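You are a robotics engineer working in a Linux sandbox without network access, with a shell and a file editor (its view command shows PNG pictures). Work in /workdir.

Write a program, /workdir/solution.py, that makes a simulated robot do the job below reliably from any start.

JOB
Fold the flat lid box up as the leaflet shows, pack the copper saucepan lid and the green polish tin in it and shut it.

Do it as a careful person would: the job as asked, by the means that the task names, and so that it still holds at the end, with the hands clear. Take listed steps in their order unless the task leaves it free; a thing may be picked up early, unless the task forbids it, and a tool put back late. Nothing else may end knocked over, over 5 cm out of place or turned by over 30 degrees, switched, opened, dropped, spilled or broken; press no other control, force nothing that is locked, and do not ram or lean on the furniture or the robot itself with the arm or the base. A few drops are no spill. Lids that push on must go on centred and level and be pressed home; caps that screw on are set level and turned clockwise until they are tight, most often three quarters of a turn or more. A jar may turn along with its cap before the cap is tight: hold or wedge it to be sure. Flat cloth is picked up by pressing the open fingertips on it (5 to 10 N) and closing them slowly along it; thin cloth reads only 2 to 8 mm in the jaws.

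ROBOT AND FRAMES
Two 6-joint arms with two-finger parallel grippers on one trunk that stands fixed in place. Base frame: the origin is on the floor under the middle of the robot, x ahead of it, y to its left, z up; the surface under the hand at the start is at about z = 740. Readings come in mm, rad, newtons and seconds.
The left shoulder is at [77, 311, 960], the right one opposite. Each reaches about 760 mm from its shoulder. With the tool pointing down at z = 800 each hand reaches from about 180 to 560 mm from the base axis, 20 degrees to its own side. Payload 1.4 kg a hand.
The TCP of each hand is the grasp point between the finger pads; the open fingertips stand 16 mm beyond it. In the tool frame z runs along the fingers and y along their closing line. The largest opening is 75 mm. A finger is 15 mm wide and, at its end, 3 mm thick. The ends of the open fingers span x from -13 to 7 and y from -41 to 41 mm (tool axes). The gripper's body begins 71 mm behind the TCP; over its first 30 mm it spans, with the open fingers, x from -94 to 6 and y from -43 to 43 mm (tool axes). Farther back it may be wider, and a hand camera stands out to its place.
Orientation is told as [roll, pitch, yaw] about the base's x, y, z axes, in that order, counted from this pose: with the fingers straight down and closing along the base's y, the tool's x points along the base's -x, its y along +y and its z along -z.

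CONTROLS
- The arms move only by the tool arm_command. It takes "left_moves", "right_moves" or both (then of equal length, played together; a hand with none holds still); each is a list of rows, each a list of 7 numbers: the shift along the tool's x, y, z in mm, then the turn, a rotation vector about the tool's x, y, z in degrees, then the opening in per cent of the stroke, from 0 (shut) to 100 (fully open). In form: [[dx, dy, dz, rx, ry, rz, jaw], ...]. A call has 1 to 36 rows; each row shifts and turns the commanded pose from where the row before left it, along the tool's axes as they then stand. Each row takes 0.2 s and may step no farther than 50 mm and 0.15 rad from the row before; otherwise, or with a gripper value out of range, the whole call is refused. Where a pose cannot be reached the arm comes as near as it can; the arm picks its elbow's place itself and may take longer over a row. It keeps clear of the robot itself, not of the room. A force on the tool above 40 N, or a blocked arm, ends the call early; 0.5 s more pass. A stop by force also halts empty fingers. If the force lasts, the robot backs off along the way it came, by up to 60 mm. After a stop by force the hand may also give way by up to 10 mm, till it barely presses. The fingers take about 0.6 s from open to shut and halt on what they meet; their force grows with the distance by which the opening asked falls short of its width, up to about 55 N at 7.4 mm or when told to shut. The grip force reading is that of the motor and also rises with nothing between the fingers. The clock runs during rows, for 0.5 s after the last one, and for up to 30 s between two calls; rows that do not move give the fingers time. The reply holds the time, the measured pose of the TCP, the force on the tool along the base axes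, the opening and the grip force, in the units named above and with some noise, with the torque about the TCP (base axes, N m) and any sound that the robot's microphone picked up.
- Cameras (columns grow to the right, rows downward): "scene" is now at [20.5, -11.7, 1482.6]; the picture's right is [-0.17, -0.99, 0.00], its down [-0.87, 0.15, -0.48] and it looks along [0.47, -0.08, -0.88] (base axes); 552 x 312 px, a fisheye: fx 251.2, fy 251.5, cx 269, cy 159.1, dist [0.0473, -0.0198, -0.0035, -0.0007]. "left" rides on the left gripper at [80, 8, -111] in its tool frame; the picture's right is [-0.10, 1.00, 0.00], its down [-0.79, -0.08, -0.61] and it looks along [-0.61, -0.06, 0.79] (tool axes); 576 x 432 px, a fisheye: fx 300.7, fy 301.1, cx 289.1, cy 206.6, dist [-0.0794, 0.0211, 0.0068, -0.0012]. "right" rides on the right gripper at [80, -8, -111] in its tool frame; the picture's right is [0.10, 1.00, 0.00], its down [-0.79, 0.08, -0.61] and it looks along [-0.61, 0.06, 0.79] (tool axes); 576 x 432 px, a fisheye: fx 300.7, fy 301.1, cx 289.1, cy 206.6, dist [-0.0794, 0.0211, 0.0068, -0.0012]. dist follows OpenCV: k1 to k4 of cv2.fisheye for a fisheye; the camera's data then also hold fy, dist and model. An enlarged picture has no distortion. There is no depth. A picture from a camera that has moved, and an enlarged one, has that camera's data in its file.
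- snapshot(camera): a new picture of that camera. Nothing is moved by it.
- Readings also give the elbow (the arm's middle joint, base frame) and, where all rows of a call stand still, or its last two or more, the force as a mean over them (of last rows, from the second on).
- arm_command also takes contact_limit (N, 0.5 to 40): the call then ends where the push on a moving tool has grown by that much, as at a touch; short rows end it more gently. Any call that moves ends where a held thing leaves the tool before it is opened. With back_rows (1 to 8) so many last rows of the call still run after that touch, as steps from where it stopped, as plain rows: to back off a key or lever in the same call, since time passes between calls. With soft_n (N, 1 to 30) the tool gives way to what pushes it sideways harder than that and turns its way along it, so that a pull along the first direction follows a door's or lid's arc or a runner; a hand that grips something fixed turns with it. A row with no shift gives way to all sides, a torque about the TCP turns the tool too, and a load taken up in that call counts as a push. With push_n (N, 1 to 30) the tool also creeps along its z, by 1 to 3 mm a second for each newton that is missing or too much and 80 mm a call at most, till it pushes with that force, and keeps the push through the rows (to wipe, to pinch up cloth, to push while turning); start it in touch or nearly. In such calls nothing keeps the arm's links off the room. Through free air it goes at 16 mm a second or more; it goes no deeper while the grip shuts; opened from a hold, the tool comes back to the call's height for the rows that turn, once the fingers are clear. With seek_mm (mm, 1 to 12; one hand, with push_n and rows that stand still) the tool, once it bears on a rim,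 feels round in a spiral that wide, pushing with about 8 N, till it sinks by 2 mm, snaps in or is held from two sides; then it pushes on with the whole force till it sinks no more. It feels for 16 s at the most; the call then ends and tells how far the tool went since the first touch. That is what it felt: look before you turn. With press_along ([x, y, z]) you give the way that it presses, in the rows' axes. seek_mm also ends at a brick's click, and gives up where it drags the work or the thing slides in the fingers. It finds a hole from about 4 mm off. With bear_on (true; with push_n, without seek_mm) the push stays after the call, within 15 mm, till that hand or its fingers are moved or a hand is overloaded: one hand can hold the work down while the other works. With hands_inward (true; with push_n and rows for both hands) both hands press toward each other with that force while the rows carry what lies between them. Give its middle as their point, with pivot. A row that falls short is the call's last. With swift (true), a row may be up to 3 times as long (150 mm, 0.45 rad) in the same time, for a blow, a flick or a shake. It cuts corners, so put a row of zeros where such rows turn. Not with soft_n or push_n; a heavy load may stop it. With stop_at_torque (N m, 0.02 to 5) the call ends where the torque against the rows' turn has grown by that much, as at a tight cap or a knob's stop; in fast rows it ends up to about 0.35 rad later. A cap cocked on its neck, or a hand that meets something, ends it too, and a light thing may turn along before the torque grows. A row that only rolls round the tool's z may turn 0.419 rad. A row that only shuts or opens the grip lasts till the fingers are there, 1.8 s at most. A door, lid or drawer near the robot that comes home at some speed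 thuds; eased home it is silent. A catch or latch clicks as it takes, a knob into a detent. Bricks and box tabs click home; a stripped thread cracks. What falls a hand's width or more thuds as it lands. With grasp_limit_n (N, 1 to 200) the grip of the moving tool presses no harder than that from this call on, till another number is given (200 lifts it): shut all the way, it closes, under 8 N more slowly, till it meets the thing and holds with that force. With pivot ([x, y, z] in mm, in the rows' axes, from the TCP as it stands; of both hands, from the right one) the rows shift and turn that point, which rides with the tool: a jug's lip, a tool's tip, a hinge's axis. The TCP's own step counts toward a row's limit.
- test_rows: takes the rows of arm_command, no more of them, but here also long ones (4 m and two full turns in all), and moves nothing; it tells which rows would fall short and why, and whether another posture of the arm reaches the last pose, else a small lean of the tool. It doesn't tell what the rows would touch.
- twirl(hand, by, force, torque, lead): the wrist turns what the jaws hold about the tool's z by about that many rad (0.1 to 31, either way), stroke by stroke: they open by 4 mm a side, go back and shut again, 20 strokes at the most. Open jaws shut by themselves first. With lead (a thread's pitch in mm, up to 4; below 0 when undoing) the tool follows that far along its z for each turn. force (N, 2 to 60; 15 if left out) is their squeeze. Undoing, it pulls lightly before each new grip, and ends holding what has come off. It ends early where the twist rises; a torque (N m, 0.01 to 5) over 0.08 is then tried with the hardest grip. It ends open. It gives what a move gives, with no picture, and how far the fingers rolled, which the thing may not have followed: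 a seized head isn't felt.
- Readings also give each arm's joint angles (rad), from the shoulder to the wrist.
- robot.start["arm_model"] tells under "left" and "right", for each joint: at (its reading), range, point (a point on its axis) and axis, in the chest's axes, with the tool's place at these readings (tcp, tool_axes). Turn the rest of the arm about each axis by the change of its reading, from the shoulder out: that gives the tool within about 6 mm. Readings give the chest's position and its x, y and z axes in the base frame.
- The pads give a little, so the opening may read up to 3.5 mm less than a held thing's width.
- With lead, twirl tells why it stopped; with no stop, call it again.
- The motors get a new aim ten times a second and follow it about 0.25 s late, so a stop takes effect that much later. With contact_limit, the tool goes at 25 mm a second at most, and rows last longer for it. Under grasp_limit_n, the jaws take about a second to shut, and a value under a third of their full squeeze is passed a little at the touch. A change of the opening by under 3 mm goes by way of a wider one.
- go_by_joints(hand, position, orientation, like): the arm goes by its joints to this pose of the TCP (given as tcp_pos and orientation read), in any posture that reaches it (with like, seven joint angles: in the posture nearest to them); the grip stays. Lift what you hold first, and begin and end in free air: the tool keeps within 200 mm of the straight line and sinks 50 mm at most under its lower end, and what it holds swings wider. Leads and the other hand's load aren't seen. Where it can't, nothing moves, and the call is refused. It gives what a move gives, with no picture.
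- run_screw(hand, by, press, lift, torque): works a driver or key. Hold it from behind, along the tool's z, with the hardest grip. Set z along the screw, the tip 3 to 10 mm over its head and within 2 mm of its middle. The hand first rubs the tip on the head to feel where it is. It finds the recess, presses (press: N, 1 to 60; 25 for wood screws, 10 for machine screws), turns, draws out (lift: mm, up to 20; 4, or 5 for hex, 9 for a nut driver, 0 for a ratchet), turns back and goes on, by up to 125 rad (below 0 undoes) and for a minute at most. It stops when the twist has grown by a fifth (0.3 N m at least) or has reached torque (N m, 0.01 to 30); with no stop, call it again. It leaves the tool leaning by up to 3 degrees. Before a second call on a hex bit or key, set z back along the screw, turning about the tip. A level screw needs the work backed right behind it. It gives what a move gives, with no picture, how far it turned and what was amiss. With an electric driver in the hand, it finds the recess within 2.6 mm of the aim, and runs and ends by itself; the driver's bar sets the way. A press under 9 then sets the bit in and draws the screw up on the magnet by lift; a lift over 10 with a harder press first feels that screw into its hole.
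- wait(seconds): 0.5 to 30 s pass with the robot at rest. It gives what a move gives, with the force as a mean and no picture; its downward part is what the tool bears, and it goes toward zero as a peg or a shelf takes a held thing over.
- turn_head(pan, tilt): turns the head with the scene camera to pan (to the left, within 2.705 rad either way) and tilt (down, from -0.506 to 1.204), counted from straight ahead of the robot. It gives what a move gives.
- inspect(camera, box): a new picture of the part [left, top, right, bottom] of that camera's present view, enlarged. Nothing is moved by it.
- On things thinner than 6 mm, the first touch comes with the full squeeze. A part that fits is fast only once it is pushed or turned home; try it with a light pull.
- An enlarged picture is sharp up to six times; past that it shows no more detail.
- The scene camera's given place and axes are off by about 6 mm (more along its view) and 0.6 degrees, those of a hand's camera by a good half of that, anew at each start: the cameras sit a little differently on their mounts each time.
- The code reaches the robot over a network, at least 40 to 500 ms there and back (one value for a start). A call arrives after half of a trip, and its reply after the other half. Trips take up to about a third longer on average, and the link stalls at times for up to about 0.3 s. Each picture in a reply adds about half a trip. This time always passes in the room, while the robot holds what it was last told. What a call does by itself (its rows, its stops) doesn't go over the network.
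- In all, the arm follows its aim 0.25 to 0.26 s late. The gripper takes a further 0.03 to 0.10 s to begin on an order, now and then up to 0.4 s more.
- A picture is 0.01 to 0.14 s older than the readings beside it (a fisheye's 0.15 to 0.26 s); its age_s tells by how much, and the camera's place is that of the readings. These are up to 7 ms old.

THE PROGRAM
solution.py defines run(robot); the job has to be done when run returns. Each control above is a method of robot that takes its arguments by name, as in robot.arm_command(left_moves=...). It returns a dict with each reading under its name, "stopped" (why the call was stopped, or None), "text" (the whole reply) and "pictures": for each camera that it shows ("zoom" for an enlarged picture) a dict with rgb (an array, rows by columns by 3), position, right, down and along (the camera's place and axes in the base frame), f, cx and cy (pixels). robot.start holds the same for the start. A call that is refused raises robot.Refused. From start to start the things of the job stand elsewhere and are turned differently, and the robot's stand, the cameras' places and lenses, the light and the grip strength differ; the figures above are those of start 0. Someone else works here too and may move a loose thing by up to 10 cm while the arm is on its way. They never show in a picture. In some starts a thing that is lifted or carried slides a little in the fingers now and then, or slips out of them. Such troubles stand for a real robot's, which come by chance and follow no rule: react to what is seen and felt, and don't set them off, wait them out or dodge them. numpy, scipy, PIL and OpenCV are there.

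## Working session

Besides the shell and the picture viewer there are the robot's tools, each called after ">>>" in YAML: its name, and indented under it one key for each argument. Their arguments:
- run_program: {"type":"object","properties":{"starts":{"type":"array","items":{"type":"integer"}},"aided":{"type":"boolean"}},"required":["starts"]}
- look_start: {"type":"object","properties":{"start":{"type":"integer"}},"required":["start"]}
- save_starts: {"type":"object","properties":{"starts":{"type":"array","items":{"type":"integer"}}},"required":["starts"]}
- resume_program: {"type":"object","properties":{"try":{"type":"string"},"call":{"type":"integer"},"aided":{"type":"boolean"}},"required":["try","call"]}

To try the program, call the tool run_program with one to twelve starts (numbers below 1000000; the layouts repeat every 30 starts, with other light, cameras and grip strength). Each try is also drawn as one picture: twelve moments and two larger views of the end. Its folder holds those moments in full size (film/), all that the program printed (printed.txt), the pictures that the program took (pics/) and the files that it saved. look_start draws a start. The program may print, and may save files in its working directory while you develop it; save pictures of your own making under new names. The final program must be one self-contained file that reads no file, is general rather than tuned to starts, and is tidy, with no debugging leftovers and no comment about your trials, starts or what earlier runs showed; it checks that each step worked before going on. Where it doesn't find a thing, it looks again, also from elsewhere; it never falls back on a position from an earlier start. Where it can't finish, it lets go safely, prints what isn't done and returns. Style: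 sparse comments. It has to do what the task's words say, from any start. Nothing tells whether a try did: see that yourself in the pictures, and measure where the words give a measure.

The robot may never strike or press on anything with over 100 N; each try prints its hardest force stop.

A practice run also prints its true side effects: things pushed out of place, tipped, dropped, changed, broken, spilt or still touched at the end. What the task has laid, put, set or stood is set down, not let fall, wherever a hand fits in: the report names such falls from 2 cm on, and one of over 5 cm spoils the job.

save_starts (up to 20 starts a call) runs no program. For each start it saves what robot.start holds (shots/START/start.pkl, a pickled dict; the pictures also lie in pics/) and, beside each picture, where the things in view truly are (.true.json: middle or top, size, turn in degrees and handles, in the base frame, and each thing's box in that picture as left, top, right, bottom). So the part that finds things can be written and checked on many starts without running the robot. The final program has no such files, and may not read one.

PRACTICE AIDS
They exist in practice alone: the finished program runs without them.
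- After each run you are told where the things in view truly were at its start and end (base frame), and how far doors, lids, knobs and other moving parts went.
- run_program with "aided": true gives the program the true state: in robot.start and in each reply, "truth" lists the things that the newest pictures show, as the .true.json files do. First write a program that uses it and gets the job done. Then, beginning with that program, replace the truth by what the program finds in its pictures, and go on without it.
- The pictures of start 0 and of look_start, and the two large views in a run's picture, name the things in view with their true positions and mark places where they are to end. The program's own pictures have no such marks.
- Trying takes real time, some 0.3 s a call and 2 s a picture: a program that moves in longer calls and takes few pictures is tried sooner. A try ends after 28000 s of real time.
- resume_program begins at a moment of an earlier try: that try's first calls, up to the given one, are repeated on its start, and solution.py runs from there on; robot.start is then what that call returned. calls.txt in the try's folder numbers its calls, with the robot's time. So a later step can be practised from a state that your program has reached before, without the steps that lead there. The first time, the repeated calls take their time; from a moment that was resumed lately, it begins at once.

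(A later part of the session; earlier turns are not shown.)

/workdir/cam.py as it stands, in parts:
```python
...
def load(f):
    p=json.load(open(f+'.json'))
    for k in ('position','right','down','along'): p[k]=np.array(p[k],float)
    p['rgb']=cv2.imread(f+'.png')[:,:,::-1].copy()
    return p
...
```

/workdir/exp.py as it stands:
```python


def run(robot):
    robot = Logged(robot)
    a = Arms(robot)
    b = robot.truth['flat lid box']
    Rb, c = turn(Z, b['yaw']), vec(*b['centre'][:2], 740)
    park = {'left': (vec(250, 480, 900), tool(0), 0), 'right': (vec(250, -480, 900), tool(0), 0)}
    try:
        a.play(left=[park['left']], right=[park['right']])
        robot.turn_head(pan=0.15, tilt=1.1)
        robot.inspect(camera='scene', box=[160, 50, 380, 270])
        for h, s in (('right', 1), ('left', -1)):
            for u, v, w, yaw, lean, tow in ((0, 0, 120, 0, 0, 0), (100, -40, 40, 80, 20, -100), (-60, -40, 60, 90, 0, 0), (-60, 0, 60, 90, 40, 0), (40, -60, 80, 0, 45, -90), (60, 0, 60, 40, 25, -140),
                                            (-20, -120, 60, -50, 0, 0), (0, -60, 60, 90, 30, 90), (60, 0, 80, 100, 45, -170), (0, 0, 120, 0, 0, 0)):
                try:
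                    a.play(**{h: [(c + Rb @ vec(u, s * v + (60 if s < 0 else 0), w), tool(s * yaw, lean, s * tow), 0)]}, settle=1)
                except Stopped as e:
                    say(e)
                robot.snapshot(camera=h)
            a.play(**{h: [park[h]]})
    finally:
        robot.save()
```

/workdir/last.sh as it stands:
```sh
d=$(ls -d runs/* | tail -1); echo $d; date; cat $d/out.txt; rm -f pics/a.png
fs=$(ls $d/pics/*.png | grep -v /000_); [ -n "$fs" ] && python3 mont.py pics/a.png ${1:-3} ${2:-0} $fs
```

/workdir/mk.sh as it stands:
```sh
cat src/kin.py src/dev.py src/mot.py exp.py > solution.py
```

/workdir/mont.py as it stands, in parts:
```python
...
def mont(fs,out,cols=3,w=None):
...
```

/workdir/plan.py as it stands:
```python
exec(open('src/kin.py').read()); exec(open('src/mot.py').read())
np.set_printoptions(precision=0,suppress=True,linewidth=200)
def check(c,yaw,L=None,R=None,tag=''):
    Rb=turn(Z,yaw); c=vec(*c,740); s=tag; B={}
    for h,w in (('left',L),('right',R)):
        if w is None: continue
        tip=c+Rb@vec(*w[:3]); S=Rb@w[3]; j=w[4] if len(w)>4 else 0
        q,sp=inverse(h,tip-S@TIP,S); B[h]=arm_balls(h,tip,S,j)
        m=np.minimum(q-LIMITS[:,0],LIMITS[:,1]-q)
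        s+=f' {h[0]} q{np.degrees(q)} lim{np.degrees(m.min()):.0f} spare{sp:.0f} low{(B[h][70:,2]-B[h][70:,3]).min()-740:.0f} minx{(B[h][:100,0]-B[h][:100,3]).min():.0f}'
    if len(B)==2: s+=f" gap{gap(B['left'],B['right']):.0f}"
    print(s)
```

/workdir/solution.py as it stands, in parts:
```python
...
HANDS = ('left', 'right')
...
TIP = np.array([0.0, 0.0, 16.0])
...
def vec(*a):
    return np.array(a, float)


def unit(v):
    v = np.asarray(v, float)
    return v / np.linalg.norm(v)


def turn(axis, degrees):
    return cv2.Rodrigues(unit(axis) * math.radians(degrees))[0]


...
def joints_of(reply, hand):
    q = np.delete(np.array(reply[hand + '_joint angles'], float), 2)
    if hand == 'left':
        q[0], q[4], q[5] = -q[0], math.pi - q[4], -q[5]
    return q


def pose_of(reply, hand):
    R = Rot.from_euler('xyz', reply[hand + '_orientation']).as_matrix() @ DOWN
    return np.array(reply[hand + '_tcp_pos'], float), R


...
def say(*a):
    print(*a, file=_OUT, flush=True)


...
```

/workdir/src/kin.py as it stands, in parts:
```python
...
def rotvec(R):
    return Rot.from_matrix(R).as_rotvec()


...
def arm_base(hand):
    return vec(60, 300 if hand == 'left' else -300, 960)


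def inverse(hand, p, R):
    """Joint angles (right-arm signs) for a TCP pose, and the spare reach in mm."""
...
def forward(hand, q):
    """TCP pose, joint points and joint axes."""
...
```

>>> run_program:
  starts: [22,1,21]
  aided: true

```text
start 22: the program ran to its end; ended at 73 s after 46 calls; force stops 0; side effects: none; picture: runs/010_start22/film.png
truly, at the start (base frame, mm): flat lid box middle [360.0, 1.0, 741.0], turned 5.0 degrees; copper saucepan lid middle [578.0, 376.0, 755.0], turned 148.0 degrees; flat lid box inside top [360.0, 2.0, 743.0], turned 5.0 degrees; green polish tin middle [387.0, -323.0, 749.0], turned -176.0 degrees; flat lid box wall top middle [372.0, -144.0, 741.0], turned to -0.0 degrees (shut 90.0, open 0.0); flat lid box inner wall middle [375.0, -174.0, 741.0], turned to -0.0 degrees (shut 90.0, open 0.0); flat lid box front wall middle [370.0, -113.0, 741.0], turned to -0.0 degrees (shut 90.0, open 0.0); flat lid box left front ear middle [241.0, -122.0, 741.0], turned to -0.0 degrees (shut 90.0, open 0.0); flat lid box back wall middle [351.0, 115.0, 741.0], turned to -0.0 degrees (shut 90.0, open 0.0); flat lid box lid middle [342.0, 223.0, 741.0], turned to 0.0 degrees (shut 90.0, open 0.0); flat lid box right front ear middle [498.0, -101.0, 741.0], turned to -0.0 degrees (shut 90.0, open 0.0); flat lid box left back ear middle [222.0, 102.0, 741.0], turned to 0.0 degrees (shut 90.0, open 0.0); flat lid box left lid wing middle [224.0, 217.0, 741.0], turned to 0.0 degrees (shut 90.0, open 0.0); flat lid box left side middle [231.0, -10.0, 741.0], turned to -0.0 degrees (shut 90.0, open 0.0); flat lid box right back ear middle [480.0, 123.0, 741.0], turned to 0.0 degrees (shut 90.0, open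 0.0); flat lid box right lid wing middle [460.0, 236.0, 741.0], turned to 0.0 degrees (shut 90.0, open 0.0)
truly, at the end (base frame, mm): flat lid box middle [360.0, 1.0, 741.0], turned 5.0 degrees; copper saucepan lid middle [578.0, 376.0, 755.0], turned 148.0 degrees; flat lid box inside top [360.0, 2.0, 743.0], turned 5.0 degrees; green polish tin middle [387.0, -323.0, 749.0], turned -176.0 degrees; flat lid box lid flap middle [333.0, 327.0, 741.0], turned to 0.0 degrees (shut 90.0, open 0.0); flat lid box left lid wing middle [224.0, 217.0, 741.0], turned to 0.0 degrees (shut 90.0, open 0.0); flat lid box lid middle [342.0, 223.0, 741.0], turned to 0.0 degrees (shut 90.0, open 0.0); flat lid box right lid wing middle [460.0, 236.0, 741.0], turned to 0.0 degrees (shut 90.0, open 0.0); flat lid box inner wall middle [375.0, -174.0, 741.0], turned to -0.0 degrees (shut 90.0, open 0.0); flat lid box wall top middle [372.0, -144.0, 741.0], turned to -0.0 degrees (shut 90.0, open 0.0); flat lid box left front ear middle [241.0, -122.0, 741.0], turned to -0.0 degrees (shut 90.0, open 0.0); flat lid box left back ear middle [222.0, 102.0, 741.0], turned to 0.0 degrees (shut 90.0, open 0.0); flat lid box back wall middle [351.0, 115.0, 741.0], turned to -0.0 degrees (shut 90.0, open 0.0); flat lid box front wall middle [370.0, -113.0, 741.0], turned to -0.0 degrees (shut 90.0, open 0.0); flat lid box right back ear middle [480.0, 123.0, 741.0], turned to 0.0 degrees (shut 90.0, open 0.0)
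truly, parts that move: flat lid box wall top turns from 90 (shut) to 0 (open) degrees: -0 at the start, -0 to -0 on the way, -0 at the end; flat lid box inner wall turns from 90 (shut) to 0 (open) degrees: -0 at the start, -0 to -0 on the way, -0 at the end; flat lid box front wall turns from 90 (shut) to 0 (open) degrees: -0 at the start, -0 to -0 on the way, -0 at the end; flat lid box left front ear turns from 90 (shut) to 0 (open) degrees: -0 at the start, -0 to -0 on the way, -0 at the end; flat lid box back wall turns from 90 (shut) to 0 (open) degrees: -0 at the start, -0 to -0 on the way, -0 at the end; flat lid box lid turns from 90 (shut) to 0 (open) degrees: 0 at the start, 0 to 0 on the way, 0 at the end; flat lid box right front ear turns from 90 (shut) to 0 (open) degrees: -0 at the start, -0 to -0 on the way, -0 at the end; flat lid box left back ear turns from 90 (shut) to 0 (open) degrees: 0 at the start, 0 to 0 on the way, 0 at the end

start 1: the program ran to its end; ended at 88 s after 46 calls; force stops 0; side effects: none; picture: runs/010_start1/film.png
truly, at the start (base frame, mm): flat lid box middle [333.0, -13.0, 741.0], turned -8.0 degrees; copper saucepan lid middle [421.0, 488.0, 755.0], turned -132.0 degrees; flat lid box inside top [333.0, -11.0, 743.0], turned -8.0 degrees; green polish tin middle [524.0, -278.0, 749.0], turned 120.0 degrees; flat lid box front wall middle [317.0, -126.0, 741.0], turned to -0.0 degrees (shut 90.0, open 0.0); flat lid box wall top middle [313.0, -157.0, 741.0], turned to -0.0 degrees (shut 90.0, open 0.0); flat lid box inner wall middle [309.0, -187.0, 741.0], turned to -0.0 degrees (shut 90.0, open 0.0); flat lid box left front ear middle [190.0, -107.0, 741.0], turned to -0.0 degrees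 (shut 90.0, open 0.0); flat lid box right front ear middle [445.0, -142.0, 741.0], turned to -0.0 degrees (shut 90.0, open 0.0); flat lid box left side middle [205.0, 5.0, 741.0], turned to 0.0 degrees (shut 90.0, open 0.0); flat lid box right side middle [461.0, -31.0, 741.0], turned to 0.0 degrees (shut 90.0, open 0.0); flat lid box back wall middle [349.0, 100.0, 741.0], turned to -0.0 degrees (shut 90.0, open 0.0); flat lid box left back ear middle [221.0, 116.0, 741.0], turned to 0.0 degrees (shut 90.0, open 0.0); flat lid box right back ear middle [476.0, 81.0, 741.0], turned to 0.0 degrees (shut 90.0, open 0.0); flat lid box lid flap middle [378.0, 312.0, 741.0], turned to 0.0 degrees (shut 90.0, open 0.0); flat lid box lid middle [364.0, 208.0, 741.0], turned to 0.0 degrees (shut 90.0, open 0.0)
truly, at the end (base frame, mm): flat lid box middle [333.0, -13.0, 741.0], turned -8.0 degrees; copper saucepan lid middle [421.0, 488.0, 755.0], turned -132.0 degrees; flat lid box inside top [333.0, -11.0, 743.0], turned -8.0 degrees; green polish tin middle [524.0, -278.0, 749.0], turned 120.0 degrees; flat lid box lid flap middle [378.0, 312.0, 741.0], turned to 0.0 degrees (shut 90.0, open 0.0); flat lid box left lid wing middle [247.0, 228.0, 741.0], turned to 0.0 degrees (shut 90.0, open 0.0); flat lid box inner wall middle [309.0, -187.0, 741.0], turned to -0.0 degrees (shut 90.0, open 0.0); flat lid box lid middle [364.0, 208.0, 741.0], turned to 0.0 degrees (shut 90.0, open 0.0); flat lid box wall top middle [313.0, -157.0, 741.0], turned to -0.0 degrees (shut 90.0, open 0.0); flat lid box front wall middle [317.0, -126.0, 741.0], turned to -0.0 degrees (shut 90.0, open 0.0); flat lid box left back ear middle [221.0, 116.0, 741.0], turned to 0.0 degrees (shut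 90.0, open 0.0); flat lid box right lid wing middle [481.0, 195.0, 741.0], turned to 0.0 degrees (shut 90.0, open 0.0); flat lid box left front ear middle [190.0, -107.0, 741.0], turned to -0.0 degrees (shut 90.0, open 0.0); flat lid box right front ear middle [445.0, -142.0, 741.0], turned to -0.0 degrees (shut 90.0, open 0.0); flat lid box back wall middle [349.0, 100.0, 741.0], turned to -0.0 degrees (shut 90.0, open 0.0)
truly, parts that move: flat lid box front wall turns from 90 (shut) to 0 (open) degrees: -0 at the start, -0 to -0 on the way, -0 at the end; flat lid box wall top turns from 90 (shut) to 0 (open) degrees: -0 at the start, -0 to -0 on the way, -0 at the end; flat lid box inner wall turns from 90 (shut) to 0 (open) degrees: -0 at the start, -0 to -0 on the way, -0 at the end; flat lid box left front ear turns from 90 (shut) to 0 (open) degrees: -0 at the start, -0 to -0 on the way, -0 at the end; flat lid box right front ear turns from 90 (shut) to 0 (open) degrees: -0 at the start, -0 to -0 on the way, -0 at the end; flat lid box left side turns from 90 (shut) to 0 (open) degrees: 0 at the start, 0 to 0 on the way, 0 at the end; flat lid box right side turns from 90 (shut) to 0 (open) degrees: 0 at the start, 0 to 0 on the way, 0 at the end; flat lid box back wall turns from 90 (shut) to 0 (open) degrees: -0 at the start, -0 to -0 on the way, -0 at the end

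start 21: the program ran to its end; ended at 74 s after 46 calls; force stops 0; side effects: none; picture: runs/010_start21/film.png
truly, at the start (base frame, mm): flat lid box middle [379.0, -1.0, 741.0], turned -12.0 degrees; copper saucepan lid middle [353.0, 476.0, 755.0], turned -112.0 degrees; flat lid box inside top [380.0, 1.0, 743.0], turned -12.0 degrees; green polish tin middle [512.0, -229.0, 749.0], turned -179.0 degrees; flat lid box inner wall middle [344.0, -173.0, 741.0], turned to -0.0 degrees (shut 90.0, open 0.0); flat lid box wall top middle [350.0, -143.0, 741.0], turned to -0.0 degrees (shut 90.0, open 0.0); flat lid box left lid wing middle [309.0, 245.0, 741.0], turned to 0.0 degrees (shut 90.0, open 0.0); flat lid box lid flap middle [445.0, 320.0, 741.0], turned to 0.0 degrees (shut 90.0, open 0.0); flat lid box front wall middle [357.0, -113.0, 741.0], turned to -0.0 degrees (shut 90.0, open 0.0); flat lid box left front ear middle [230.0, -85.0, 741.0], turned to -0.0 degrees (shut 90.0, open 0.0); flat lid box right front ear middle [483.0, -137.0, 741.0], turned to -0.0 degrees (shut 90.0, open 0.0); flat lid box lid middle [424.0, 218.0, 741.0], turned to 0.0 degrees (shut 90.0, open 0.0); flat lid box left back ear middle [276.0, 135.0, 741.0], turned to 0.0 degrees (shut 90.0, open 0.0)
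truly, at the end (base frame, mm): flat lid box middle [379.0, -1.0, 741.0], turned -12.0 degrees; copper saucepan lid middle [353.0, 476.0, 755.0], turned -112.0 degrees; flat lid box inside top [380.0, 1.0, 743.0], turned -12.0 degrees; green polish tin middle [512.0, -229.0, 749.0], turned -179.0 degrees; flat lid box left lid wing middle [309.0, 245.0, 741.0], turned to 0.0 degrees (shut 90.0, open 0.0); flat lid box lid flap middle [445.0, 320.0, 741.0], turned to 0.0 degrees (shut 90.0, open 0.0); flat lid box lid middle [424.0, 218.0, 741.0], turned to 0.0 degrees (shut 90.0, open 0.0); flat lid box inner wall middle [344.0, -173.0, 741.0], turned to -0.0 degrees (shut 90.0, open 0.0); flat lid box left back ear middle [276.0, 135.0, 741.0], turned to 0.0 degrees (shut 90.0, open 0.0); flat lid box wall top middle [350.0, -143.0, 741.0], turned to -0.0 degrees (shut 90.0, open 0.0); flat lid box front wall middle [357.0, -113.0, 741.0], turned to -0.0 degrees (shut 90.0, open 0.0); flat lid box left front ear middle [230.0, -85.0, 741.0], turned to -0.0 degrees (shut 90.0, open 0.0); flat lid box back wall middle [402.0, 111.0, 741.0], turned to -0.0 degrees (shut 90.0, open 0.0); flat lid box right lid wing middle [541.0, 197.0, 741.0], turned to 0.0 degrees (shut 90.0, open 0.0)
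truly, parts that move: flat lid box inner wall turns from 90 (shut) to 0 (open) degrees: -0 at the start, -0 to -0 on the way, -0 at the end; flat lid box wall top turns from 90 (shut) to 0 (open) degrees: -0 at the start, -0 to -0 on the way, -0 at the end; flat lid box left lid wing turns from 90 (shut) to 0 (open) degrees: 0 at the start, 0 to 0 on the way, 0 at the end; flat lid box lid flap turns from 90 (shut) to 0 (open) degrees: 0 at the start, 0 to 0 on the way, 0 at the end; flat lid box front wall turns from 90 (shut) to 0 (open) degrees: -0 at the start, -0 to -0 on the way, -0 at the end; flat lid box left front ear turns from 90 (shut) to 0 (open) degrees: -0 at the start, -0 to -0 on the way, -0 at the end; flat lid box right front ear turns from 90 (shut) to 0 (open) degrees: -0 at the start, -0 to -0 on the way, -0 at the end; flat lid box lid turns from 90 (shut) to 0 (open) degrees: 0 at the start, 0 to 0 on the way, 0 at the end
```

```bash
cd /workdir; for d in $(ls -d runs/* | tail -3); do echo $d; cat $d/out.txt; done
```

```text
runs/010_start1
right hand out of reach, approached as far as the arm can: row 5 (row 5: joint 4 at its end (1 is at the shoulder); short by 4.0 mm and 0.052 rad)
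real time 71.74513387680054 calls 46
runs/010_start21
right hand out of reach, approached as far as the arm can: row 4 (row 4: joint 4 at its end (1 is at the shoulder); short by 5.0 mm and 0.07 rad)
right hand out of reach, approached as far as the arm can: row 14 (row 14: joint 4 at its end (1 is at the shoulder); short by 5.0 mm and 0.14 rad)
left hand out of reach, approached as far as the arm can: row 5 (row 5: joint 4 at its end (1 is at the shoulder); short by 7.0 mm and 0.122 rad)
real time 64.573171377182 calls 46
runs/010_start22
right hand out of reach, approached as far as the arm can: row 5 (row 5: joint 4 at its end (1 is at the shoulder); short by 9.0 mm and 0.14 rad)
right hand out of reach, approached as far as the arm can: row 15 (row 15: joint 4 at its end (1 is at the shoulder); short by 6.0 mm and 0.14 rad)
real time 65.90950441360474 calls 46
```

```bash
cd /workdir
cat > src/vis.py <<'E'


class Camera:
    def __init__(self, picture):
        self.rgb = np.asarray(picture['rgb'])
        self.p = np.array(picture['position'], float)
        self.R = Rot.from_matrix(np.column_stack([picture[k] for k in ('right', 'down', 'along')])).as_matrix()
        self.f = vec(picture['f'], picture.get('fy', picture['f']))
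        self.c = vec(picture['cx'], picture['cy'])
        self.k = np.array(picture['dist']) if picture.get('model') == 'fisheye' else None

    def bend(self, t):
        return t * (1 + np.polyval([*self.k[::-1], 0], t * t))

    def project(self, P):
        d = (P - self.p) @ self.R
        if self.k is None:
            return self.c + self.f * d[..., :2] / np.maximum(d[..., 2:], 1e-3)
        r = np.hypot(d[..., :1], d[..., 1:2]) + 1e-9
        return self.c + self.f * d[..., :2] * self.bend(np.minimum(np.arctan2(r, d[..., 2:]), 1.5)) / r

    def rays(self, px):
        d = (np.asarray(px, float) - self.c) / self.f
        if self.k is not None:
            r = np.linalg.norm(d, axis=-1, keepdims=True) + 1e-9
            t = np.linspace(0, 1.45, 300)
            d = d * np.tan(np.interp(r, self.bend(t), t)) / r
        return np.concatenate([d, np.ones_like(d[..., :1])], -1) @ self.R.T

    def on_level(self, px, z):
        d = self.rays(px)
        return self.p + d * (z - self.p[2]) / d[..., 2:]

    def inside(self, px, margin=3):
        ok = ((px > margin) & (px < vec(*self.rgb.shape[1::-1]) - 1 - margin)).all(-1)
        return ok if self.k is None else ok & (np.linalg.norm((px - self.c) / self.f, axis=-1) < 0.97)


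def sample(image, px):
    px = np.asarray(px, np.float32)
    flat = px.reshape(-1, px.shape[-2], 2)
    out = cv2.remap(image, flat[..., 0], flat[..., 1], cv2.INTER_LINEAR, borderMode=cv2.BORDER_REPLICATE)
    return out.reshape(px.shape[:-1] + image.shape[2:])


def mirrored(half):
    return half + [(-u, v) for u, v in half[::-1]]


def blank_panels():
    """name: (parent, point on the crease, direction away from it, outline); u runs across the blank, v toward the lid."""
    panels = {
        'base': (None, (0, 0), (0, 1), mirrored([(101.5, -86.6), (101.5, 86.6)])),
        'front': ('base', (0, -86.6), (0, -1), mirrored([(103, -141.7), (103, -86.6)])),
        'top': ('front', (0, -141.7), (0, -1), mirrored([(99.3, -148.4), (99.5, -141.7)])),
        'inner': ('top', (0, -148.4), (0, -1), mirrored([(38.5, -202.3), (41, -205), (71.5, -205), (74, -202.3), (96.3, -202.3), (99.3, -148.4)])),
        'back': ('base', (0, 86.6), (0, 1), mirrored([(101.5, 86.6), (101.5, 141.6)])),
        'lid': ('back', (0, 141.6), (0, 1), mirrored([(97.2, 141.6), (97.2, 304.7)])),
        'flap': ('lid', (0, 304.7), (0, 1), mirrored([(92.5, 304.7), (81, 351.7)])),
    }
    for s, tag in ((1, '+'), (-1, '-')):
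        def at(points, t=1):
            return [(s * u, t * v) for u, v in points][::s * t]
        ear = [(104.3, 83.3), (155.3, 83.3), (155.3, 123.5), (145, 143.3), (104.3, 143.3)]
        wing = [(97.2, 148), (106, 150), (116, 156.5), (125.5, 167), (135, 181.5), (144.3, 199.5), (144.3, 280), (97.2, 298)]
        panels['side' + tag] = ('base', (s * 101.5, 0), (s, 0), at([(101.5, -83.3), (157, -83.3), (157, 83.3), (101.5, 83.3)]))
        panels['front ear' + tag] = ('side' + tag, (s * 130, -83.3), (0, -1), at(ear, -1))
        panels['back ear' + tag] = ('side' + tag, (s * 130, 83.3), (0, 1), at(ear))
        panels['wing' + tag] = ('lid', (s * 97.2, 223), (s, 0), at(wing))
    return panels


PANELS = blank_panels()
HALF = 1.4


def free_edges(step=6.0):
    """For each panel, points on its cut edges and their outward normals."""
    edges = {}
    for name, (_, _, _, outline) in PANELS.items():
        rows = []
        for a, b in zip(np.array(outline, float), np.roll(outline, -1, 0)):
            n = round(np.linalg.norm(b - a) / step)
            out = unit([b[1] - a[1], a[0] - b[0]])
            for t in (np.arange(n) + 0.5) / max(n, 1):
                p = a + t * (b - a)
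                if all(cv2.pointPolygonTest(np.float32(o[3]), tuple(map(float, p + 5 * out)), True) < -0.5 for o in PANELS.values()):
                    rows.append([*p, 0, *out, 0])
        edges[name] = np.array(rows).reshape(-1, 6)
    return edges


EDGES = free_edges()


def cardness(rgb):
    c = rgb.astype(np.float32)
    return (c[..., 0] - c[..., 2]) / (c.sum(-1) + 150)
E
cat > an2.py <<'E'
from plan import *
exec(open('src/vis.py').read())
import pickle,sys
from scipy.optimize import least_squares
np.set_printoptions(precision=1)
E=np.vstack(list(EDGES.values()))
def true_frame(tr):
    d={t['name']:t for t in tr}; A=[];B=[]
    for n,m in (('',(0,0)),(' lid flap',(0,304.7)),(' lid',(0,141.6)),(' inner wall',(0,-148.4)),(' wall top',(0,-141.7)),(' front wall',(0,-86.6)),(' back wall',(0,86.6)),(' left side',(-101.5,0)),(' right side',(101.5,0)),(' left lid wing',(-97.1,223.2)),(' right lid wing',(97.1,223.2))):
        t=d.get('flat lid box'+n)
        if t: A.append(m);B.append(t.get('pivot',t['centre'])[:2])
    A=np.array(A);B=np.array(B); a=A-A.mean(0);b=B-B.mean(0)
    y=math.atan2((a[:,0]*b[:,1]-a[:,1]*b[:,0]).sum(),(a*b).sum()); R=turn(Z,math.degrees(y))
    return vec(*B.mean(0),742.8)-R@vec(*A.mean(0),0),R
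def fit(cam,c,Rb):
    P=E[:,:3]@Rb.T+c; N=E[:,3:]@Rb.T; K=cardness(cam.rgb); p0,R0=cam.p.copy(),cam.R.copy()
    def setp(x): cam.p=p0+x[:3]; cam.R=Rot.from_rotvec(x[3:]).as_matrix()@R0
    x=np.zeros(6)
    for rng,bl in ((45,3),(30,2),(20,2),(12,1),(6,1),(3,0.7),(3,.7)):
        setp(x); px=cam.project(P); n=cam.project(P+N)-px; t=cam.project(P+np.cross(Z,N))-px; t/=np.linalg.norm(t,axis=1)[:,None]; n-=t*(n*t).sum(1)[:,None]; n/=np.linalg.norm(n,axis=1)[:,None]
        s=np.arange(-rng,rng+.01,rng/30); Kb=cv2.GaussianBlur(K,(0,0),bl)
        L=px[:,None]+s[None,:,None]*n[:,None]
        g=sample(Kb,L-n[:,None]*bl*1.5)-sample(Kb,L+n[:,None]*bl*1.5)
        g*=sample(cam.rgb.max(2),L+n[:,None]*4)>60
        k=g.argmax(1); i=np.arange(len(P)); q=L[i,k]; ok=cam.inside(q)&cam.inside(px)&(g[i,k]>0.04)&(k>0)&(k<60)
        def res(x):
            setp(x); return np.r_[((cam.project(P[ok])-q[ok])*n[ok]).sum(1),x[:3]/20*rng/6]
        x=least_squares(res,x,loss='cauchy',f_scale=rng/6,x_scale=[1,1,1,.003,.003,.003]).x
    r=res(x)[:-3]; im=cam.rgb[:,:,::-1].copy()
    for p,o in zip(cam.project(P),ok): cv2.circle(im,(int(round(p[0])),int(round(p[1]))),1,(0,255,0) if o else (0,0,255),-1)
    return x,ok.sum(),np.median(abs(r)),im
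if __name__=='__main__':
  out={}
  for s in (22,1,21):
    log=pickle.load(open(f'runs/010_start{s}/log.pkl','rb')); ims=[]; out[s]=[]
    c,Rb=true_frame(sum((r.get('truth',[]) for _,_,r in log),[]))
    for n,kw,r in log:
        if 'left_tcp_pos' in r: now=r
        for h,pic in r['pictures'].items():
            cam=Camera(pic); p0,R0=cam.p.copy(),cam.R.copy(); x,n,e,im=fit(cam,c,Rb); ims.append(im)
            if h in HANDS:
                p,R=pose_of(now,h); tip=p+R@TIP; D=cam.R@R0.T; dt=cam.p+D@(tip-p0)-tip
                if s==22: print(s,h[0],np.degrees(joints_of(now,h)).round(),'tip',dt,'tool',R.T@dt,'rot',np.degrees(x[3:]),n,round(e,2))
                out[s].append((h,p,R,p0,R0,cam.p,cam.R,n,e))
            else: print(s,h,x[:3],np.degrees(x[3:]),n,e)
    if s==22:
        from mont import mont
        mont(ims[1:13],'pics/a.png',4,400)
  pickle.dump(out,open('cal.pkl','wb'))
E
python3 an2.py
```

```text
22 zoom [ 8.8  1.7 -5.1] [-0.2  0.3 -0.2] 216 0.2117581790756783
22 r [41. 46. 65. 69. 90. 41.] tip [-1.6 -3.3 -4.5] tool [ 1.7 -3.3  4.5] rot [-0.8  1.7 -2.9] 175 0.18
22 r [ 32.  49.  76.  41.  76. -46.] tip [  1.1  -6.1 -10.2] tool [ 8.9 -2.1  7.6] rot [-0.5  3.2 -2.1] 71 0.2
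22 r [ 51.  34. 100.  46.  90. -40.] tip [ 1.  -9.5 -5.5] tool [ 9.5 -1.   5.5] rot [-1.3  1.5 -2.8] 92 0.18
22 r [ 44.  63.  53.  87.  68. -50.] tip [-1.9 -9.7 -3.4] tool [ 9.7 -0.1  3.9] rot [-2.5  0.2 -2.5] 63 0.24
22 r [ 17.  38. 101.  26.  48.  23.] tip [-2.4 -0.1 -3.3] tool [ 2.4 -2.4  2.3] rot [ 0.   3.5 -1.6] 127 0.17
22 r [40. 38. 94. 24. 90.  1.] tip [-1.7 -5.5 -8.3] tool [ 7.8 -3.2  5.5] rot [-0.3  2.7 -2.4] 144 0.19
22 r [ 25.  27. 110.  43.  90.  75.] tip [-1.2 -0.6 -4. ] tool [ 0.3 -1.2  4. ] rot [-0.3  1.4 -2.8] 89 0.13
22 r [ 44.  67.  48.  87. 102. -11.] tip [ 0.9 -7.6 -2. ] tool [ 4.4 -4.4  4.8] rot [-1.3  0.5 -3.3] 105 0.18
22 r [ 56.  34. 112.  -1. 120. -55.] tip [  7.8  -7.5 -11.3] tool [ 8.7  3.5 12.5] rot [-0.2  1.9 -2.2] 47 0.17
22 r [41. 45. 65. 70. 90. 40.] tip [-0.1 -3.2 -5.6] tool [ 0.2 -3.2  5.6] rot [-1.1  1.6 -2.7] 171 0.18
22 l [-35.  34.  84.  62.  91. -35.] tip [ 3.3  8.3 -7.1] tool [-3.3  8.4  7. ] rot [2.8 3.5 1.3] 178 0.2
22 l [-24.  39.  94.  35. 106.  54.] tip [-10.3   5.6  -6.6] tool [ 9.1 -9.2  3.7] rot [3.1 4.1 1.5] 89 0.25
22 l [-46.  25. 114.  41.  91.  44.] tip [-2.9 14.6 -7.2] tool [14.7 -2.9  7.1] rot [4.3 2.7 1.4] 109 0.21
22 l [-39.  60.  64.  83. 113.  57.] tip [-2.3 10.2  4.5] tool [10.  -4.8 -2.8] rot [5.1 2.8 0.4] 47 0.19
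22 l [ -7.  33. 110.  29. 134.  -9.] tip [ 3.  -6.1 -3.4] tool [-2.9 -1.9  6.8] rot [1.  6.  0.6] 133 0.23
22 l [-33.  27. 111.  16.  93.   6.] tip [ -3.    4.4 -12.9] tool [10.3  1.4  9.4] rot [2.9 4.2 1.7] 130 0.23
22 l [-16.  17. 125.  36.  90. -66.] tip [ 4.   6.2 -8.8] tool [-7.2  1.2  8.9] rot [1.5 3.9 1.5] 99 0.21
22 l [-47.  51.  81.  70.  69.  38.] tip [ 1.2 14.9 -0.9] tool [12.4  1.3  8.3] rot [4.1 1.6 1.4] 141 0.24
22 l [-50.  24. 131. -14.  62.  60.] tip [  4.4  10.7 -21.5] tool [ 11.3 -13.9  16.7] rot [3.7 2.7 1.6] 64 0.22
22 l [-36.  32.  87.  59.  89. -35.] tip [ 4.1  8.7 -6.7] tool [-3.9  8.7  6.8] rot [2.9 3.4 1.2] 175 0.18
1 zoom [ 0.5 -0.5 -1.1] [ 0.   0.4 -0.1] 258 0.2035233161420209
21 zoom [-0.3  1.7  5.3] [ 0.  -0.2  0.1] 263 0.21281259500488847
```

View /workdir/pics/a.png

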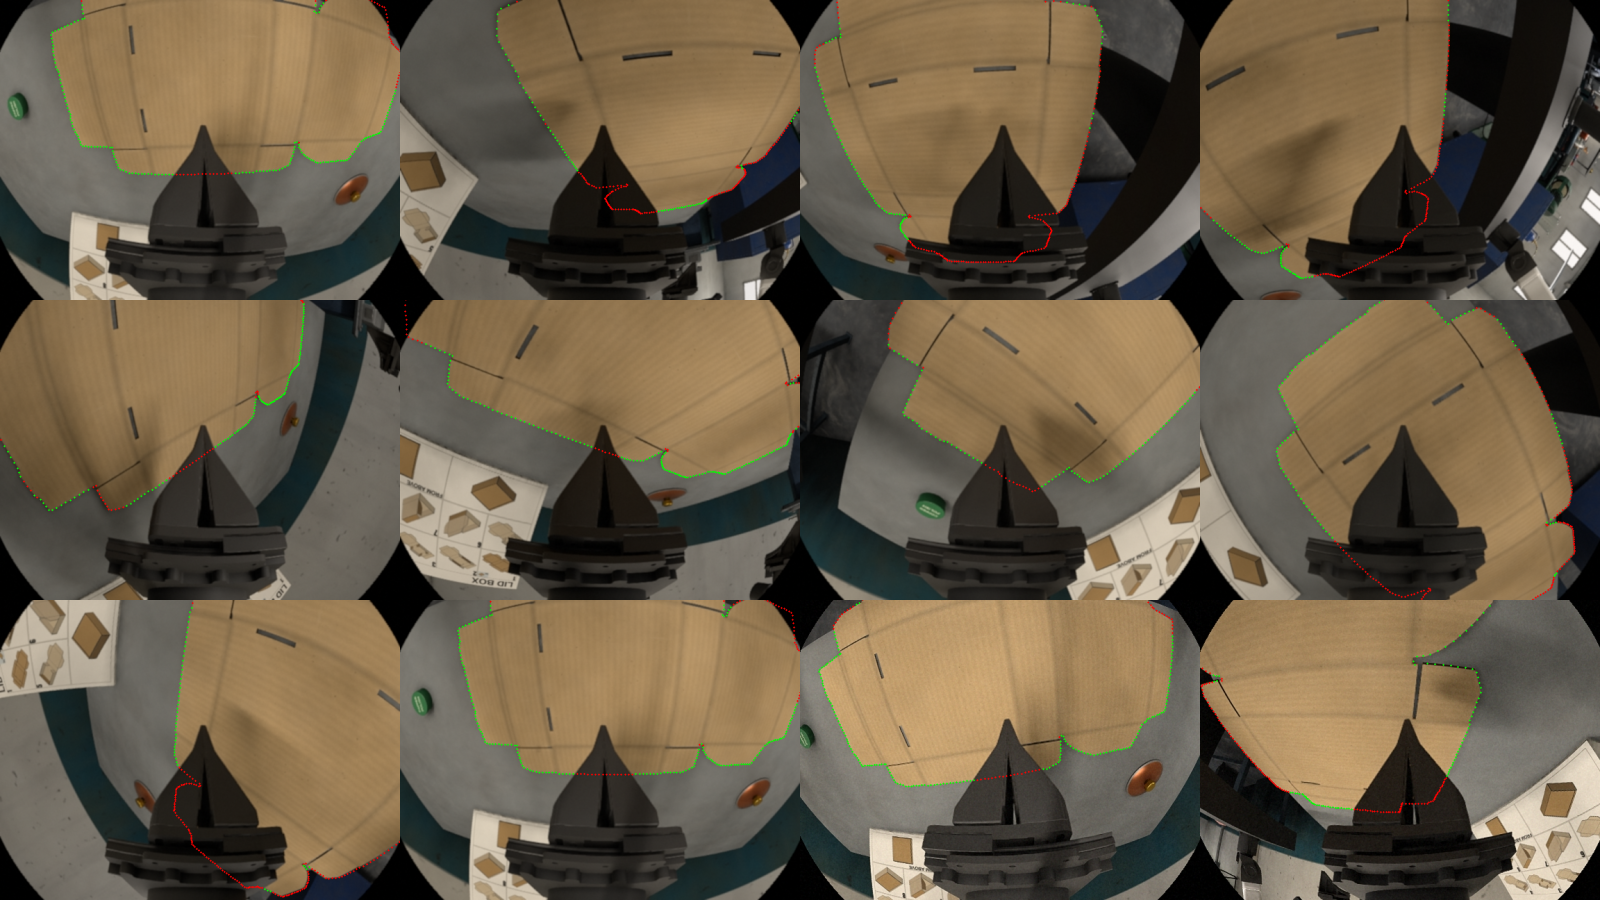

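```bash
cd /workdir; cat > an3.py <<'E'
from plan import *
import pickle
from scipy.optimize import least_squares
np.set_printoptions(precision=1)
D=pickle.load(open('cal.pkl','rb'))
def grav(h,q):
    p,R,pts,ax=forward(h,q)
    coms=[((pts[1]+pts[2])/2,1.3,1),((pts[2]+pts[3])/2,0.9,2),((pts[3]+pts[4])/2+30*ax[4],0.45,3),(pts[4]+30*R[:,2],0.4,4),(pts[4]+85*R[:,2],0.6,5)]
    return np.array([sum(m*9.81e-3*np.cross(c-pts[j],-Z)@ax[j] for c,m,k in coms if k>=j) for j in range(6)])
for name,use in (('off',[1,1,0,0,0]),('off+base',[1,1,1,0,0]),('off+sag',[1,1,0,1,0]),('off+gain',[1,1,0,0,1]),('all',[1,1,1,1,0])):
  print(name)
  for s,rows in D.items():
    for h in HANDS:
        rs=[r for r in rows if r[0]==h and r[7]>60 and r[8]<0.3]
        Q=[inverse(h,r[1],r[2])[0] for r in rs]; G=[grav(h,q) for q in Q]; qm=np.mean(Q,0)
        def res(x):
            x=x*np.repeat(use,6); o=[]
            for (_,p,R,p0,R0,pc,Rc,n,e),q,g in zip(rs,Q,G):
                pt,Rt,_,_=forward(h,q+np.radians(x[:6]+x[18:24]*g+x[24:30]*(q-qm)))
                B=Rot.from_rotvec(np.radians(x[15:18])).as_matrix(); pt=arm_base(h)+B@(pt-arm_base(h))+x[12:15]; Rt=B@Rt
                c=pt+Rt@(R.T@(p0-p)+x[6:9]); C=Rt@Rot.from_rotvec(np.radians(x[9:12])).as_matrix()@R.T@R0
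                o+=[*(c-pc),*(np.degrees(rotvec(C@Rc.T))*3)]
            return np.r_[o,x[:6]/5,x[6:9]/3,x[9:12]/0.4,x[12:15]/5,x[15:18]/1,x[18:24]/1,x[24:]/2]
        f=least_squares(res,np.zeros(30)); r=f.fun[:-30].reshape(-1,6); x=f.x
        print(s,h[0],len(rs),'rms %.2f %.2f'%(np.sqrt((r[:,:3]**2).mean()),np.sqrt((r[:,3:]**2).mean())/3),*[x[6*i:6*i+6]*(10 if i==3 else 1) for i in range(5) if use[i] and name in('all','off+sag','off')])
E
python3 an3.py
```

```text
off
22 l 9 rms 2.31 0.39 [ 1.3  2.1 -3.5  5.7 -0.9 -0.4] [-3.6 -6.2  9.1  0.3  0.5  0.2]
22 r 9 rms 1.57 0.36 [-0.7  1.4 -1.7  1.9 -0.4  2. ] [ 2.8 -1.2  2.8 -0.1  0.3  0.1]
1 l 9 rms 1.64 0.27 [-1.2 -1.8  3.  -3.6 -1.8 -1.1] [-0.8 -0.7 -3.3  0.1  0.  -0. ]
1 r 10 rms 1.05 0.24 [-0.4  0.5 -0.8  1.  -0.   0.3] [ 1.1 -0.6 -2.   0.5 -0.   0. ]
21 l 10 rms 2.46 0.29 [ 0.9  2.  -3.1  3.4  0.1  5.1] [ 4.5  1.9 -5.8  0.5 -0.  -0. ]
21 r 10 rms 2.22 0.36 [-1.1  2.4 -3.4  3.9  0.1 -2.3] [ 1.6  2.2  0.2  0.3  0.2 -0.1]
off+base
22 l 9 rms 1.16 0.20
22 r 9 rms 1.30 0.32
1 l 9 rms 1.13 0.15
1 r 10 rms 0.80 0.19
21 l 10 rms 1.71 0.23
21 r 10 rms 0.84 0.21
off+sag
22 l 9 rms 1.97 0.42 [ 1.3  3.8 -3.7  5.8 -0.9 -0.5] [-3.5 -6.   9.5  0.2  0.5  0.2] [-0.  -2.1  0.2  8.5 -6.3  0. ]
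22 r 9 rms 1.53 0.36 [-0.8  1.6 -0.8  2.  -0.3  2. ] [ 3.  -1.1  2.9 -0.1  0.3  0.1] [ 0.  -0.2 -2.6  3.2 -4.3  0. ]
1 l 9 rms 1.37 0.30 [-1.2 -2.8  1.8 -3.6 -1.8 -1.1] [-1.  -0.8 -2.6  0.1  0.1  0. ] [-0.   1.   3.1  3.  12.9  0. ]
1 r 10 rms 0.89 0.21 [-0.4 -0.2 -0.5  1.3  0.   0.3] [ 1.1 -0.5 -0.9  0.5 -0.1  0. ] [-0.   0.8 -1.   6.5  1.   0. ]
21 l 10 rms 2.00 0.34 [ 0.8  4.  -4.1  3.6  0.1  5. ] [ 4.6  2.2 -5.2  0.5  0.  -0. ] [ 0.  -2.1  2.   8.4  7.8  0. ]
21 r 10 rms 2.08 0.37 [-1.1  3.1 -2.1  4.1  0.  -2.3] [ 1.9  2.2  0.6  0.3  0.2 -0.1] [-0.  -0.7 -3.8  7.   2.   0. ]
off+gain
22 l 9 rms 1.52 0.46
22 r 9 rms 1.37 0.36
1 l 9 rms 1.03 0.31
1 r 10 rms 0.87 0.20
21 l 10 rms 1.55 0.37
21 r 10 rms 1.26 0.39
all
22 l 9 rms 1.05 0.18 [ 0.2  0.  -0.3  4.7 -0.6 -1.5] [-4.8 -5.3  6.2  0.2  0.5  0.2] [14.5 -0.  -5.4  0.  -0.4  0. ] [ 0.  -0.3  1.1  5.9  3.3  0. ]
22 r 9 rms 1.31 0.31 [-0.2  1.4  0.3  0.9 -0.8  2.5] [ 2.9 -1.5  3.6 -0.   0.2  0.1] [ 5.8 -0.9  3.2 -0.1 -0.5 -0. ] [ 0.  -0.2 -1.   1.5  2.1  0. ]
1 l 9 rms 0.90 0.17 [-0.4 -1.2  0.1 -2.4 -1.4 -0.6] [-0.6 -0.9 -1.6  0.1  0.1  0. ] [-7.7 -0.5 -1.5  0.2 -0.5 -0. ] [0.  0.4 2.3 5.  8.5 0. ]
1 r 10 rms 0.74 0.14 [-0.   0.3 -0.2  0.6 -0.4  0.7] [ 0.9 -1.1 -1.2  0.5 -0.1  0. ] [ 2.7 -1.1  2.4 -0.4 -0.4 -0. ] [-0.   0.2  0.2  5.6  1.   0. ]
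21 l 10 rms 1.46 0.25 [ 0.4  0.4 -1.2  2.7  0.4  4.7] [ 3.7  2.3 -5.2  0.4 -0.  -0. ] [ 9.2 -1.1 -2.4  0.3  0.1  0. ] [ 0.  -0.7  2.6  7.2 10.4  0. ]
21 r 10 rms 0.84 0.15 [-0.2  1.2 -0.1  2.3 -0.7 -1.5] [ 1.7  1.2  1.3  0.3  0.1 -0.1] [11.7  0.4  1.9 -0.2 -0.8 -0. ] [ 0.  -0.1  0.5  4.1  6.6  0. ]
```

```bash
cd /workdir; cat > an3b.py <<'E'
exec(open('an3.py').read().split('for name,use')[0])
names=['off','mountp','mountr','base','baser','sag','rotoff','toolr','worldr']
sz=dict(off=6,mountp=3,mountr=3,base=3,baser=3,sag=6,rotoff=6,toolr=3,worldr=3)
sd=dict(off=3,mountp=3,mountr=.4,base=15,baser=1,sag=1,rotoff=3,toolr=3,worldr=3)
for use in (['off','base'],['off','base','sag'],['off','rotoff'],['off','rotoff','sag'],['off','worldr','sag'],['off','base','baser','sag']):
  use=use+['mountp','mountr']; print(use)
  for s,rows in D.items():
    for h in HANDS:
        rs=[r for r in rows if r[0]==h and r[7]>60 and r[8]<0.3]
        Q=[inverse(h,r[1],r[2])[0] for r in rs]; G=[grav(h,q) for q in Q]
        def un(x):
            d={n:np.zeros(sz[n]) for n in names};i=0
            for n in use: d[n]=x[i:i+sz[n]]*sd[n]; i+=sz[n]
            return d
        M=lambda v:Rot.from_rotvec(np.radians(v)).as_matrix()
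        def res(x):
            d=un(x); o=[]
            for (_,p,R,p0,R0,pc,Rc,n,e),q,g in zip(rs,Q,G):
                qq=q+np.radians(d['off']+d['sag']*g)
                pt=forward(h,qq)[0]; Rt=forward(h,qq+np.radians(d['rotoff']))[1]
                B=M(d['baser']); pt=arm_base(h)+B@(pt-arm_base(h))+d['base']; Rt=M(d['worldr'])@B@Rt@M(d['toolr'])
                c=pt+Rt@(R.T@(p0-p)+d['mountp']); C=Rt@M(d['mountr'])@R.T@R0
                o+=[*(c-pc),*(np.degrees(rotvec(C@Rc.T))*3)]
            return np.r_[o,x*.5]
        n=sum(sz[k] for k in use); f=least_squares(res,np.zeros(n)); r=f.fun[:-n].reshape(-1,6); d=un(f.x)
        print(s,h[0],'rms %.2f %.2f'%(np.sqrt((r[:,:3]**2).mean()),np.sqrt((r[:,3:]**2).mean())/3),*[d[k]*(10 if k=='sag' else 1) for k in use[:-1]] if 'sag' in use else [])
E
python3 an3b.py
```

```text
['off', 'base', 'mountp', 'mountr']
22 l rms 1.16 0.21
22 r rms 1.29 0.34
1 l rms 1.19 0.18
1 r rms 0.84 0.24
21 l rms 1.73 0.24
21 r rms 0.90 0.27
['off', 'base', 'sag', 'mountp', 'mountr']
22 l rms 1.00 0.20 [ 0.2 -1.5  0.2  5.1 -0.8 -1.4] [15.5 -0.5 -8.1] [ 0.   0.5  0.2  7.3  2.8 -0. ] [-5.  -5.7  6.2]
22 r rms 1.28 0.33 [-0.1  2.  -0.   0.2 -0.4  2.6] [ 6. -2.  8.] [ 0.  -0.6  0.2  0.4  1.5 -0. ] [ 3.2 -1.8  4. ]
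1 l rms 0.93 0.20 [-0.3 -1.6 -0.  -2.2 -1.8 -0.4] [-8.6 -0.5 -1.9] [-0.   0.6  1.8  6.   8.8 -0. ] [-0.3 -1.3 -1.3]
1 r rms 0.76 0.20 [ 0.   0.1 -0.2  0.6 -0.   0.7] [ 2.7 -1.6  2.9] [ 0.   0.5 -0.4  6.   1.7  0. ] [ 1.2 -0.9 -0.9]
21 l rms 1.45 0.25 [ 0.4 -0.1 -0.8  3.   0.2  4.6] [ 9.7 -1.2 -4.8] [-0.  -0.3  1.5  8.  14.   0. ] [ 3.8  2.3 -5.5]
21 r rms 0.88 0.23 [-0.1  0.2  0.4  2.5 -0.1 -1.4] [12.4 -0.   1.6] [-0.   0.4 -1.1  5.7  6.6 -0. ] [2.2 1.5 1.6]
['off', 'rotoff', 'mountp', 'mountr']
22 l rms 2.26 0.22
22 r rms 1.39 0.34
1 l rms 1.39 0.18
1 r rms 0.91 0.23
21 l rms 2.28 0.25
21 r rms 1.71 0.27
['off', 'rotoff', 'sag', 'mountp', 'mountr']
22 l rms 1.96 0.26 [ 1.2  3.1 -3.4  5.1 -1.3 -2.5] [-0.9  0.2  0.2  0.2  0.5  1.2] [-0.  -2.   1.2  8.3 -4.1 -0. ] [-3.5 -5.2 10.5]
22 r rms 1.39 0.34 [-0.5 -0.1 -0.8 -0.   0.5  2.8] [ 0.4  0.5  0.5  0.5 -1.1 -0.1] [-0.   0.   2.3 -1.4 -0.2 -0. ] [ 3.7 -1.2  4.8]
1 l rms 1.16 0.22 [-0.7 -2.1  1.2 -3.1 -0.7 -0.5] [ 0.5 -0.2 -0.2 -0.2 -1.2  0.2] [-0.   0.6  3.3  3.1 11.8 -0. ] [-1.2 -0.3 -3.3]
1 r rms 0.80 0.20 [-0.5 -0.4 -0.3  1.  -0.1  0.3] [0.4 0.1 0.1 0.1 0.1 0.4] [ 0.   0.8 -0.7  6.2  0.6 -0. ] [ 1.2 -0.5 -0.7]
21 l rms 1.81 0.26 [ 1.   2.9 -4.5  1.2  0.4  4.2] [-0.7  0.6  0.6  0.6 -0.3  0.4] [-0.  -2.5  8.4  3.2 12.9 -0. ] [ 5.   2.5 -3.9]
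21 r rms 1.62 0.25 [-1.3  1.5 -3.1  1.2 -0.4  2.6] [ 1.1  0.7  0.7  0.7  0.3 -4.1] [-0.  -1.2  5.4  0.2  7.1  0. ] [ 2.6 -1.2  3.5]
['off', 'worldr', 'sag', 'mountp', 'mountr']
22 l rms 1.83 0.30 [ 1.3  3.1 -3.5  4.6 -1.1 -1.3] [ 0.2  0.9 -0.9] [ 0.  -2.1  2.3  6.4 -9.5  0. ] [-3.6 -5.8  9.9]
22 r rms 1.50 0.34 [-0.9  1.1 -1.   1.1 -0.6  2.3] [-0.6  0.3  0.5] [ 0.  -0.3  0.   0.8 -5.6 -0. ] [ 3.3 -1.3  3.8]
1 l rms 1.13 0.21 [-0.9 -2.2  1.4 -2.8 -1.1 -0.6] [ 0.2 -0.9  0.5] [-0.   0.7  2.5  4.6 15.4 -0. ] [-1.1 -0.7 -2.8]
1 r rms 0.80 0.15 [-0.6 -0.3 -0.4  1.  -0.4  0.7] [-0.5 -0.2  0.6] [ 0.   0.6 -0.5  6.4 -1.5  0. ] [ 1.2 -0.9 -1. ]
21 l rms 1.68 0.29 [ 0.9  3.1 -4.4  1.5  0.1  4.6] [ 0.7  1.3 -0.6] [ 0.  -2.4  7.5  3.4  5.9  0. ] [ 4.6  2.2 -4.8]
21 r rms 1.58 0.25 [-1.4  2.1 -3.   1.8 -0.7 -1.3] [-1.5  0.9  1.3] [ 0.  -1.2  3.9  1.2 -4.2  0. ] [2.  1.3 2. ]
['off', 'base', 'baser', 'sag', 'mountp', 'mountr']
22 l rms 1.00 0.18 [ 0.1 -0.9  0.2  5.  -0.6 -1.5] [15.8 -0.6 -8.3] [-0.1 -0.5  0. ] [0.  0.4 0.6 6.8 6.5 0. ] [-5.2 -5.5  6. ]
22 r rms 1.31 0.31 [-0.1  2.1  0.1  0.4 -0.8  2.6] [ 6.1 -1.5  6.5] [-0.1 -0.5 -0. ] [ 0.  -0.6  0.1  0.9  4.   0. ] [ 3.  -1.8  4.1]
1 l rms 0.87 0.18 [-0.3 -0.9  0.  -2.4 -1.4 -0.5] [-8.1 -0.6 -1.9] [-0.  -0.7 -0. ] [ 0.   0.4  2.3  5.2 12.6  0. ] [-0.6 -1.  -1.6]
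1 r rms 0.73 0.14 [ 0.   0.5 -0.2  0.4 -0.5  0.7] [ 2.9 -1.2  3.1] [-0.4 -0.4  0. ] [0.  0.1 0.3 5.5 1.2 0. ] [ 0.9 -1.2 -1.2]
21 l rms 1.45 0.25 [ 0.3 -0.  -0.9  2.9  0.4  4.6] [ 9.9 -1.2 -4.5] [ 0.2 -0.1  0. ] [ 0.  -0.3  2.   7.7 13.4 -0. ] [ 3.7  2.4 -5.6]
21 r rms 0.85 0.13 [-0.1  1.4 -0.   2.2 -0.7 -1.4] [12.3  0.2  2.3] [-0.1 -1.  -0. ] [-0.  -0.1  0.6  4.3  9.6  0. ] [1.7 1.2 1.5]
```

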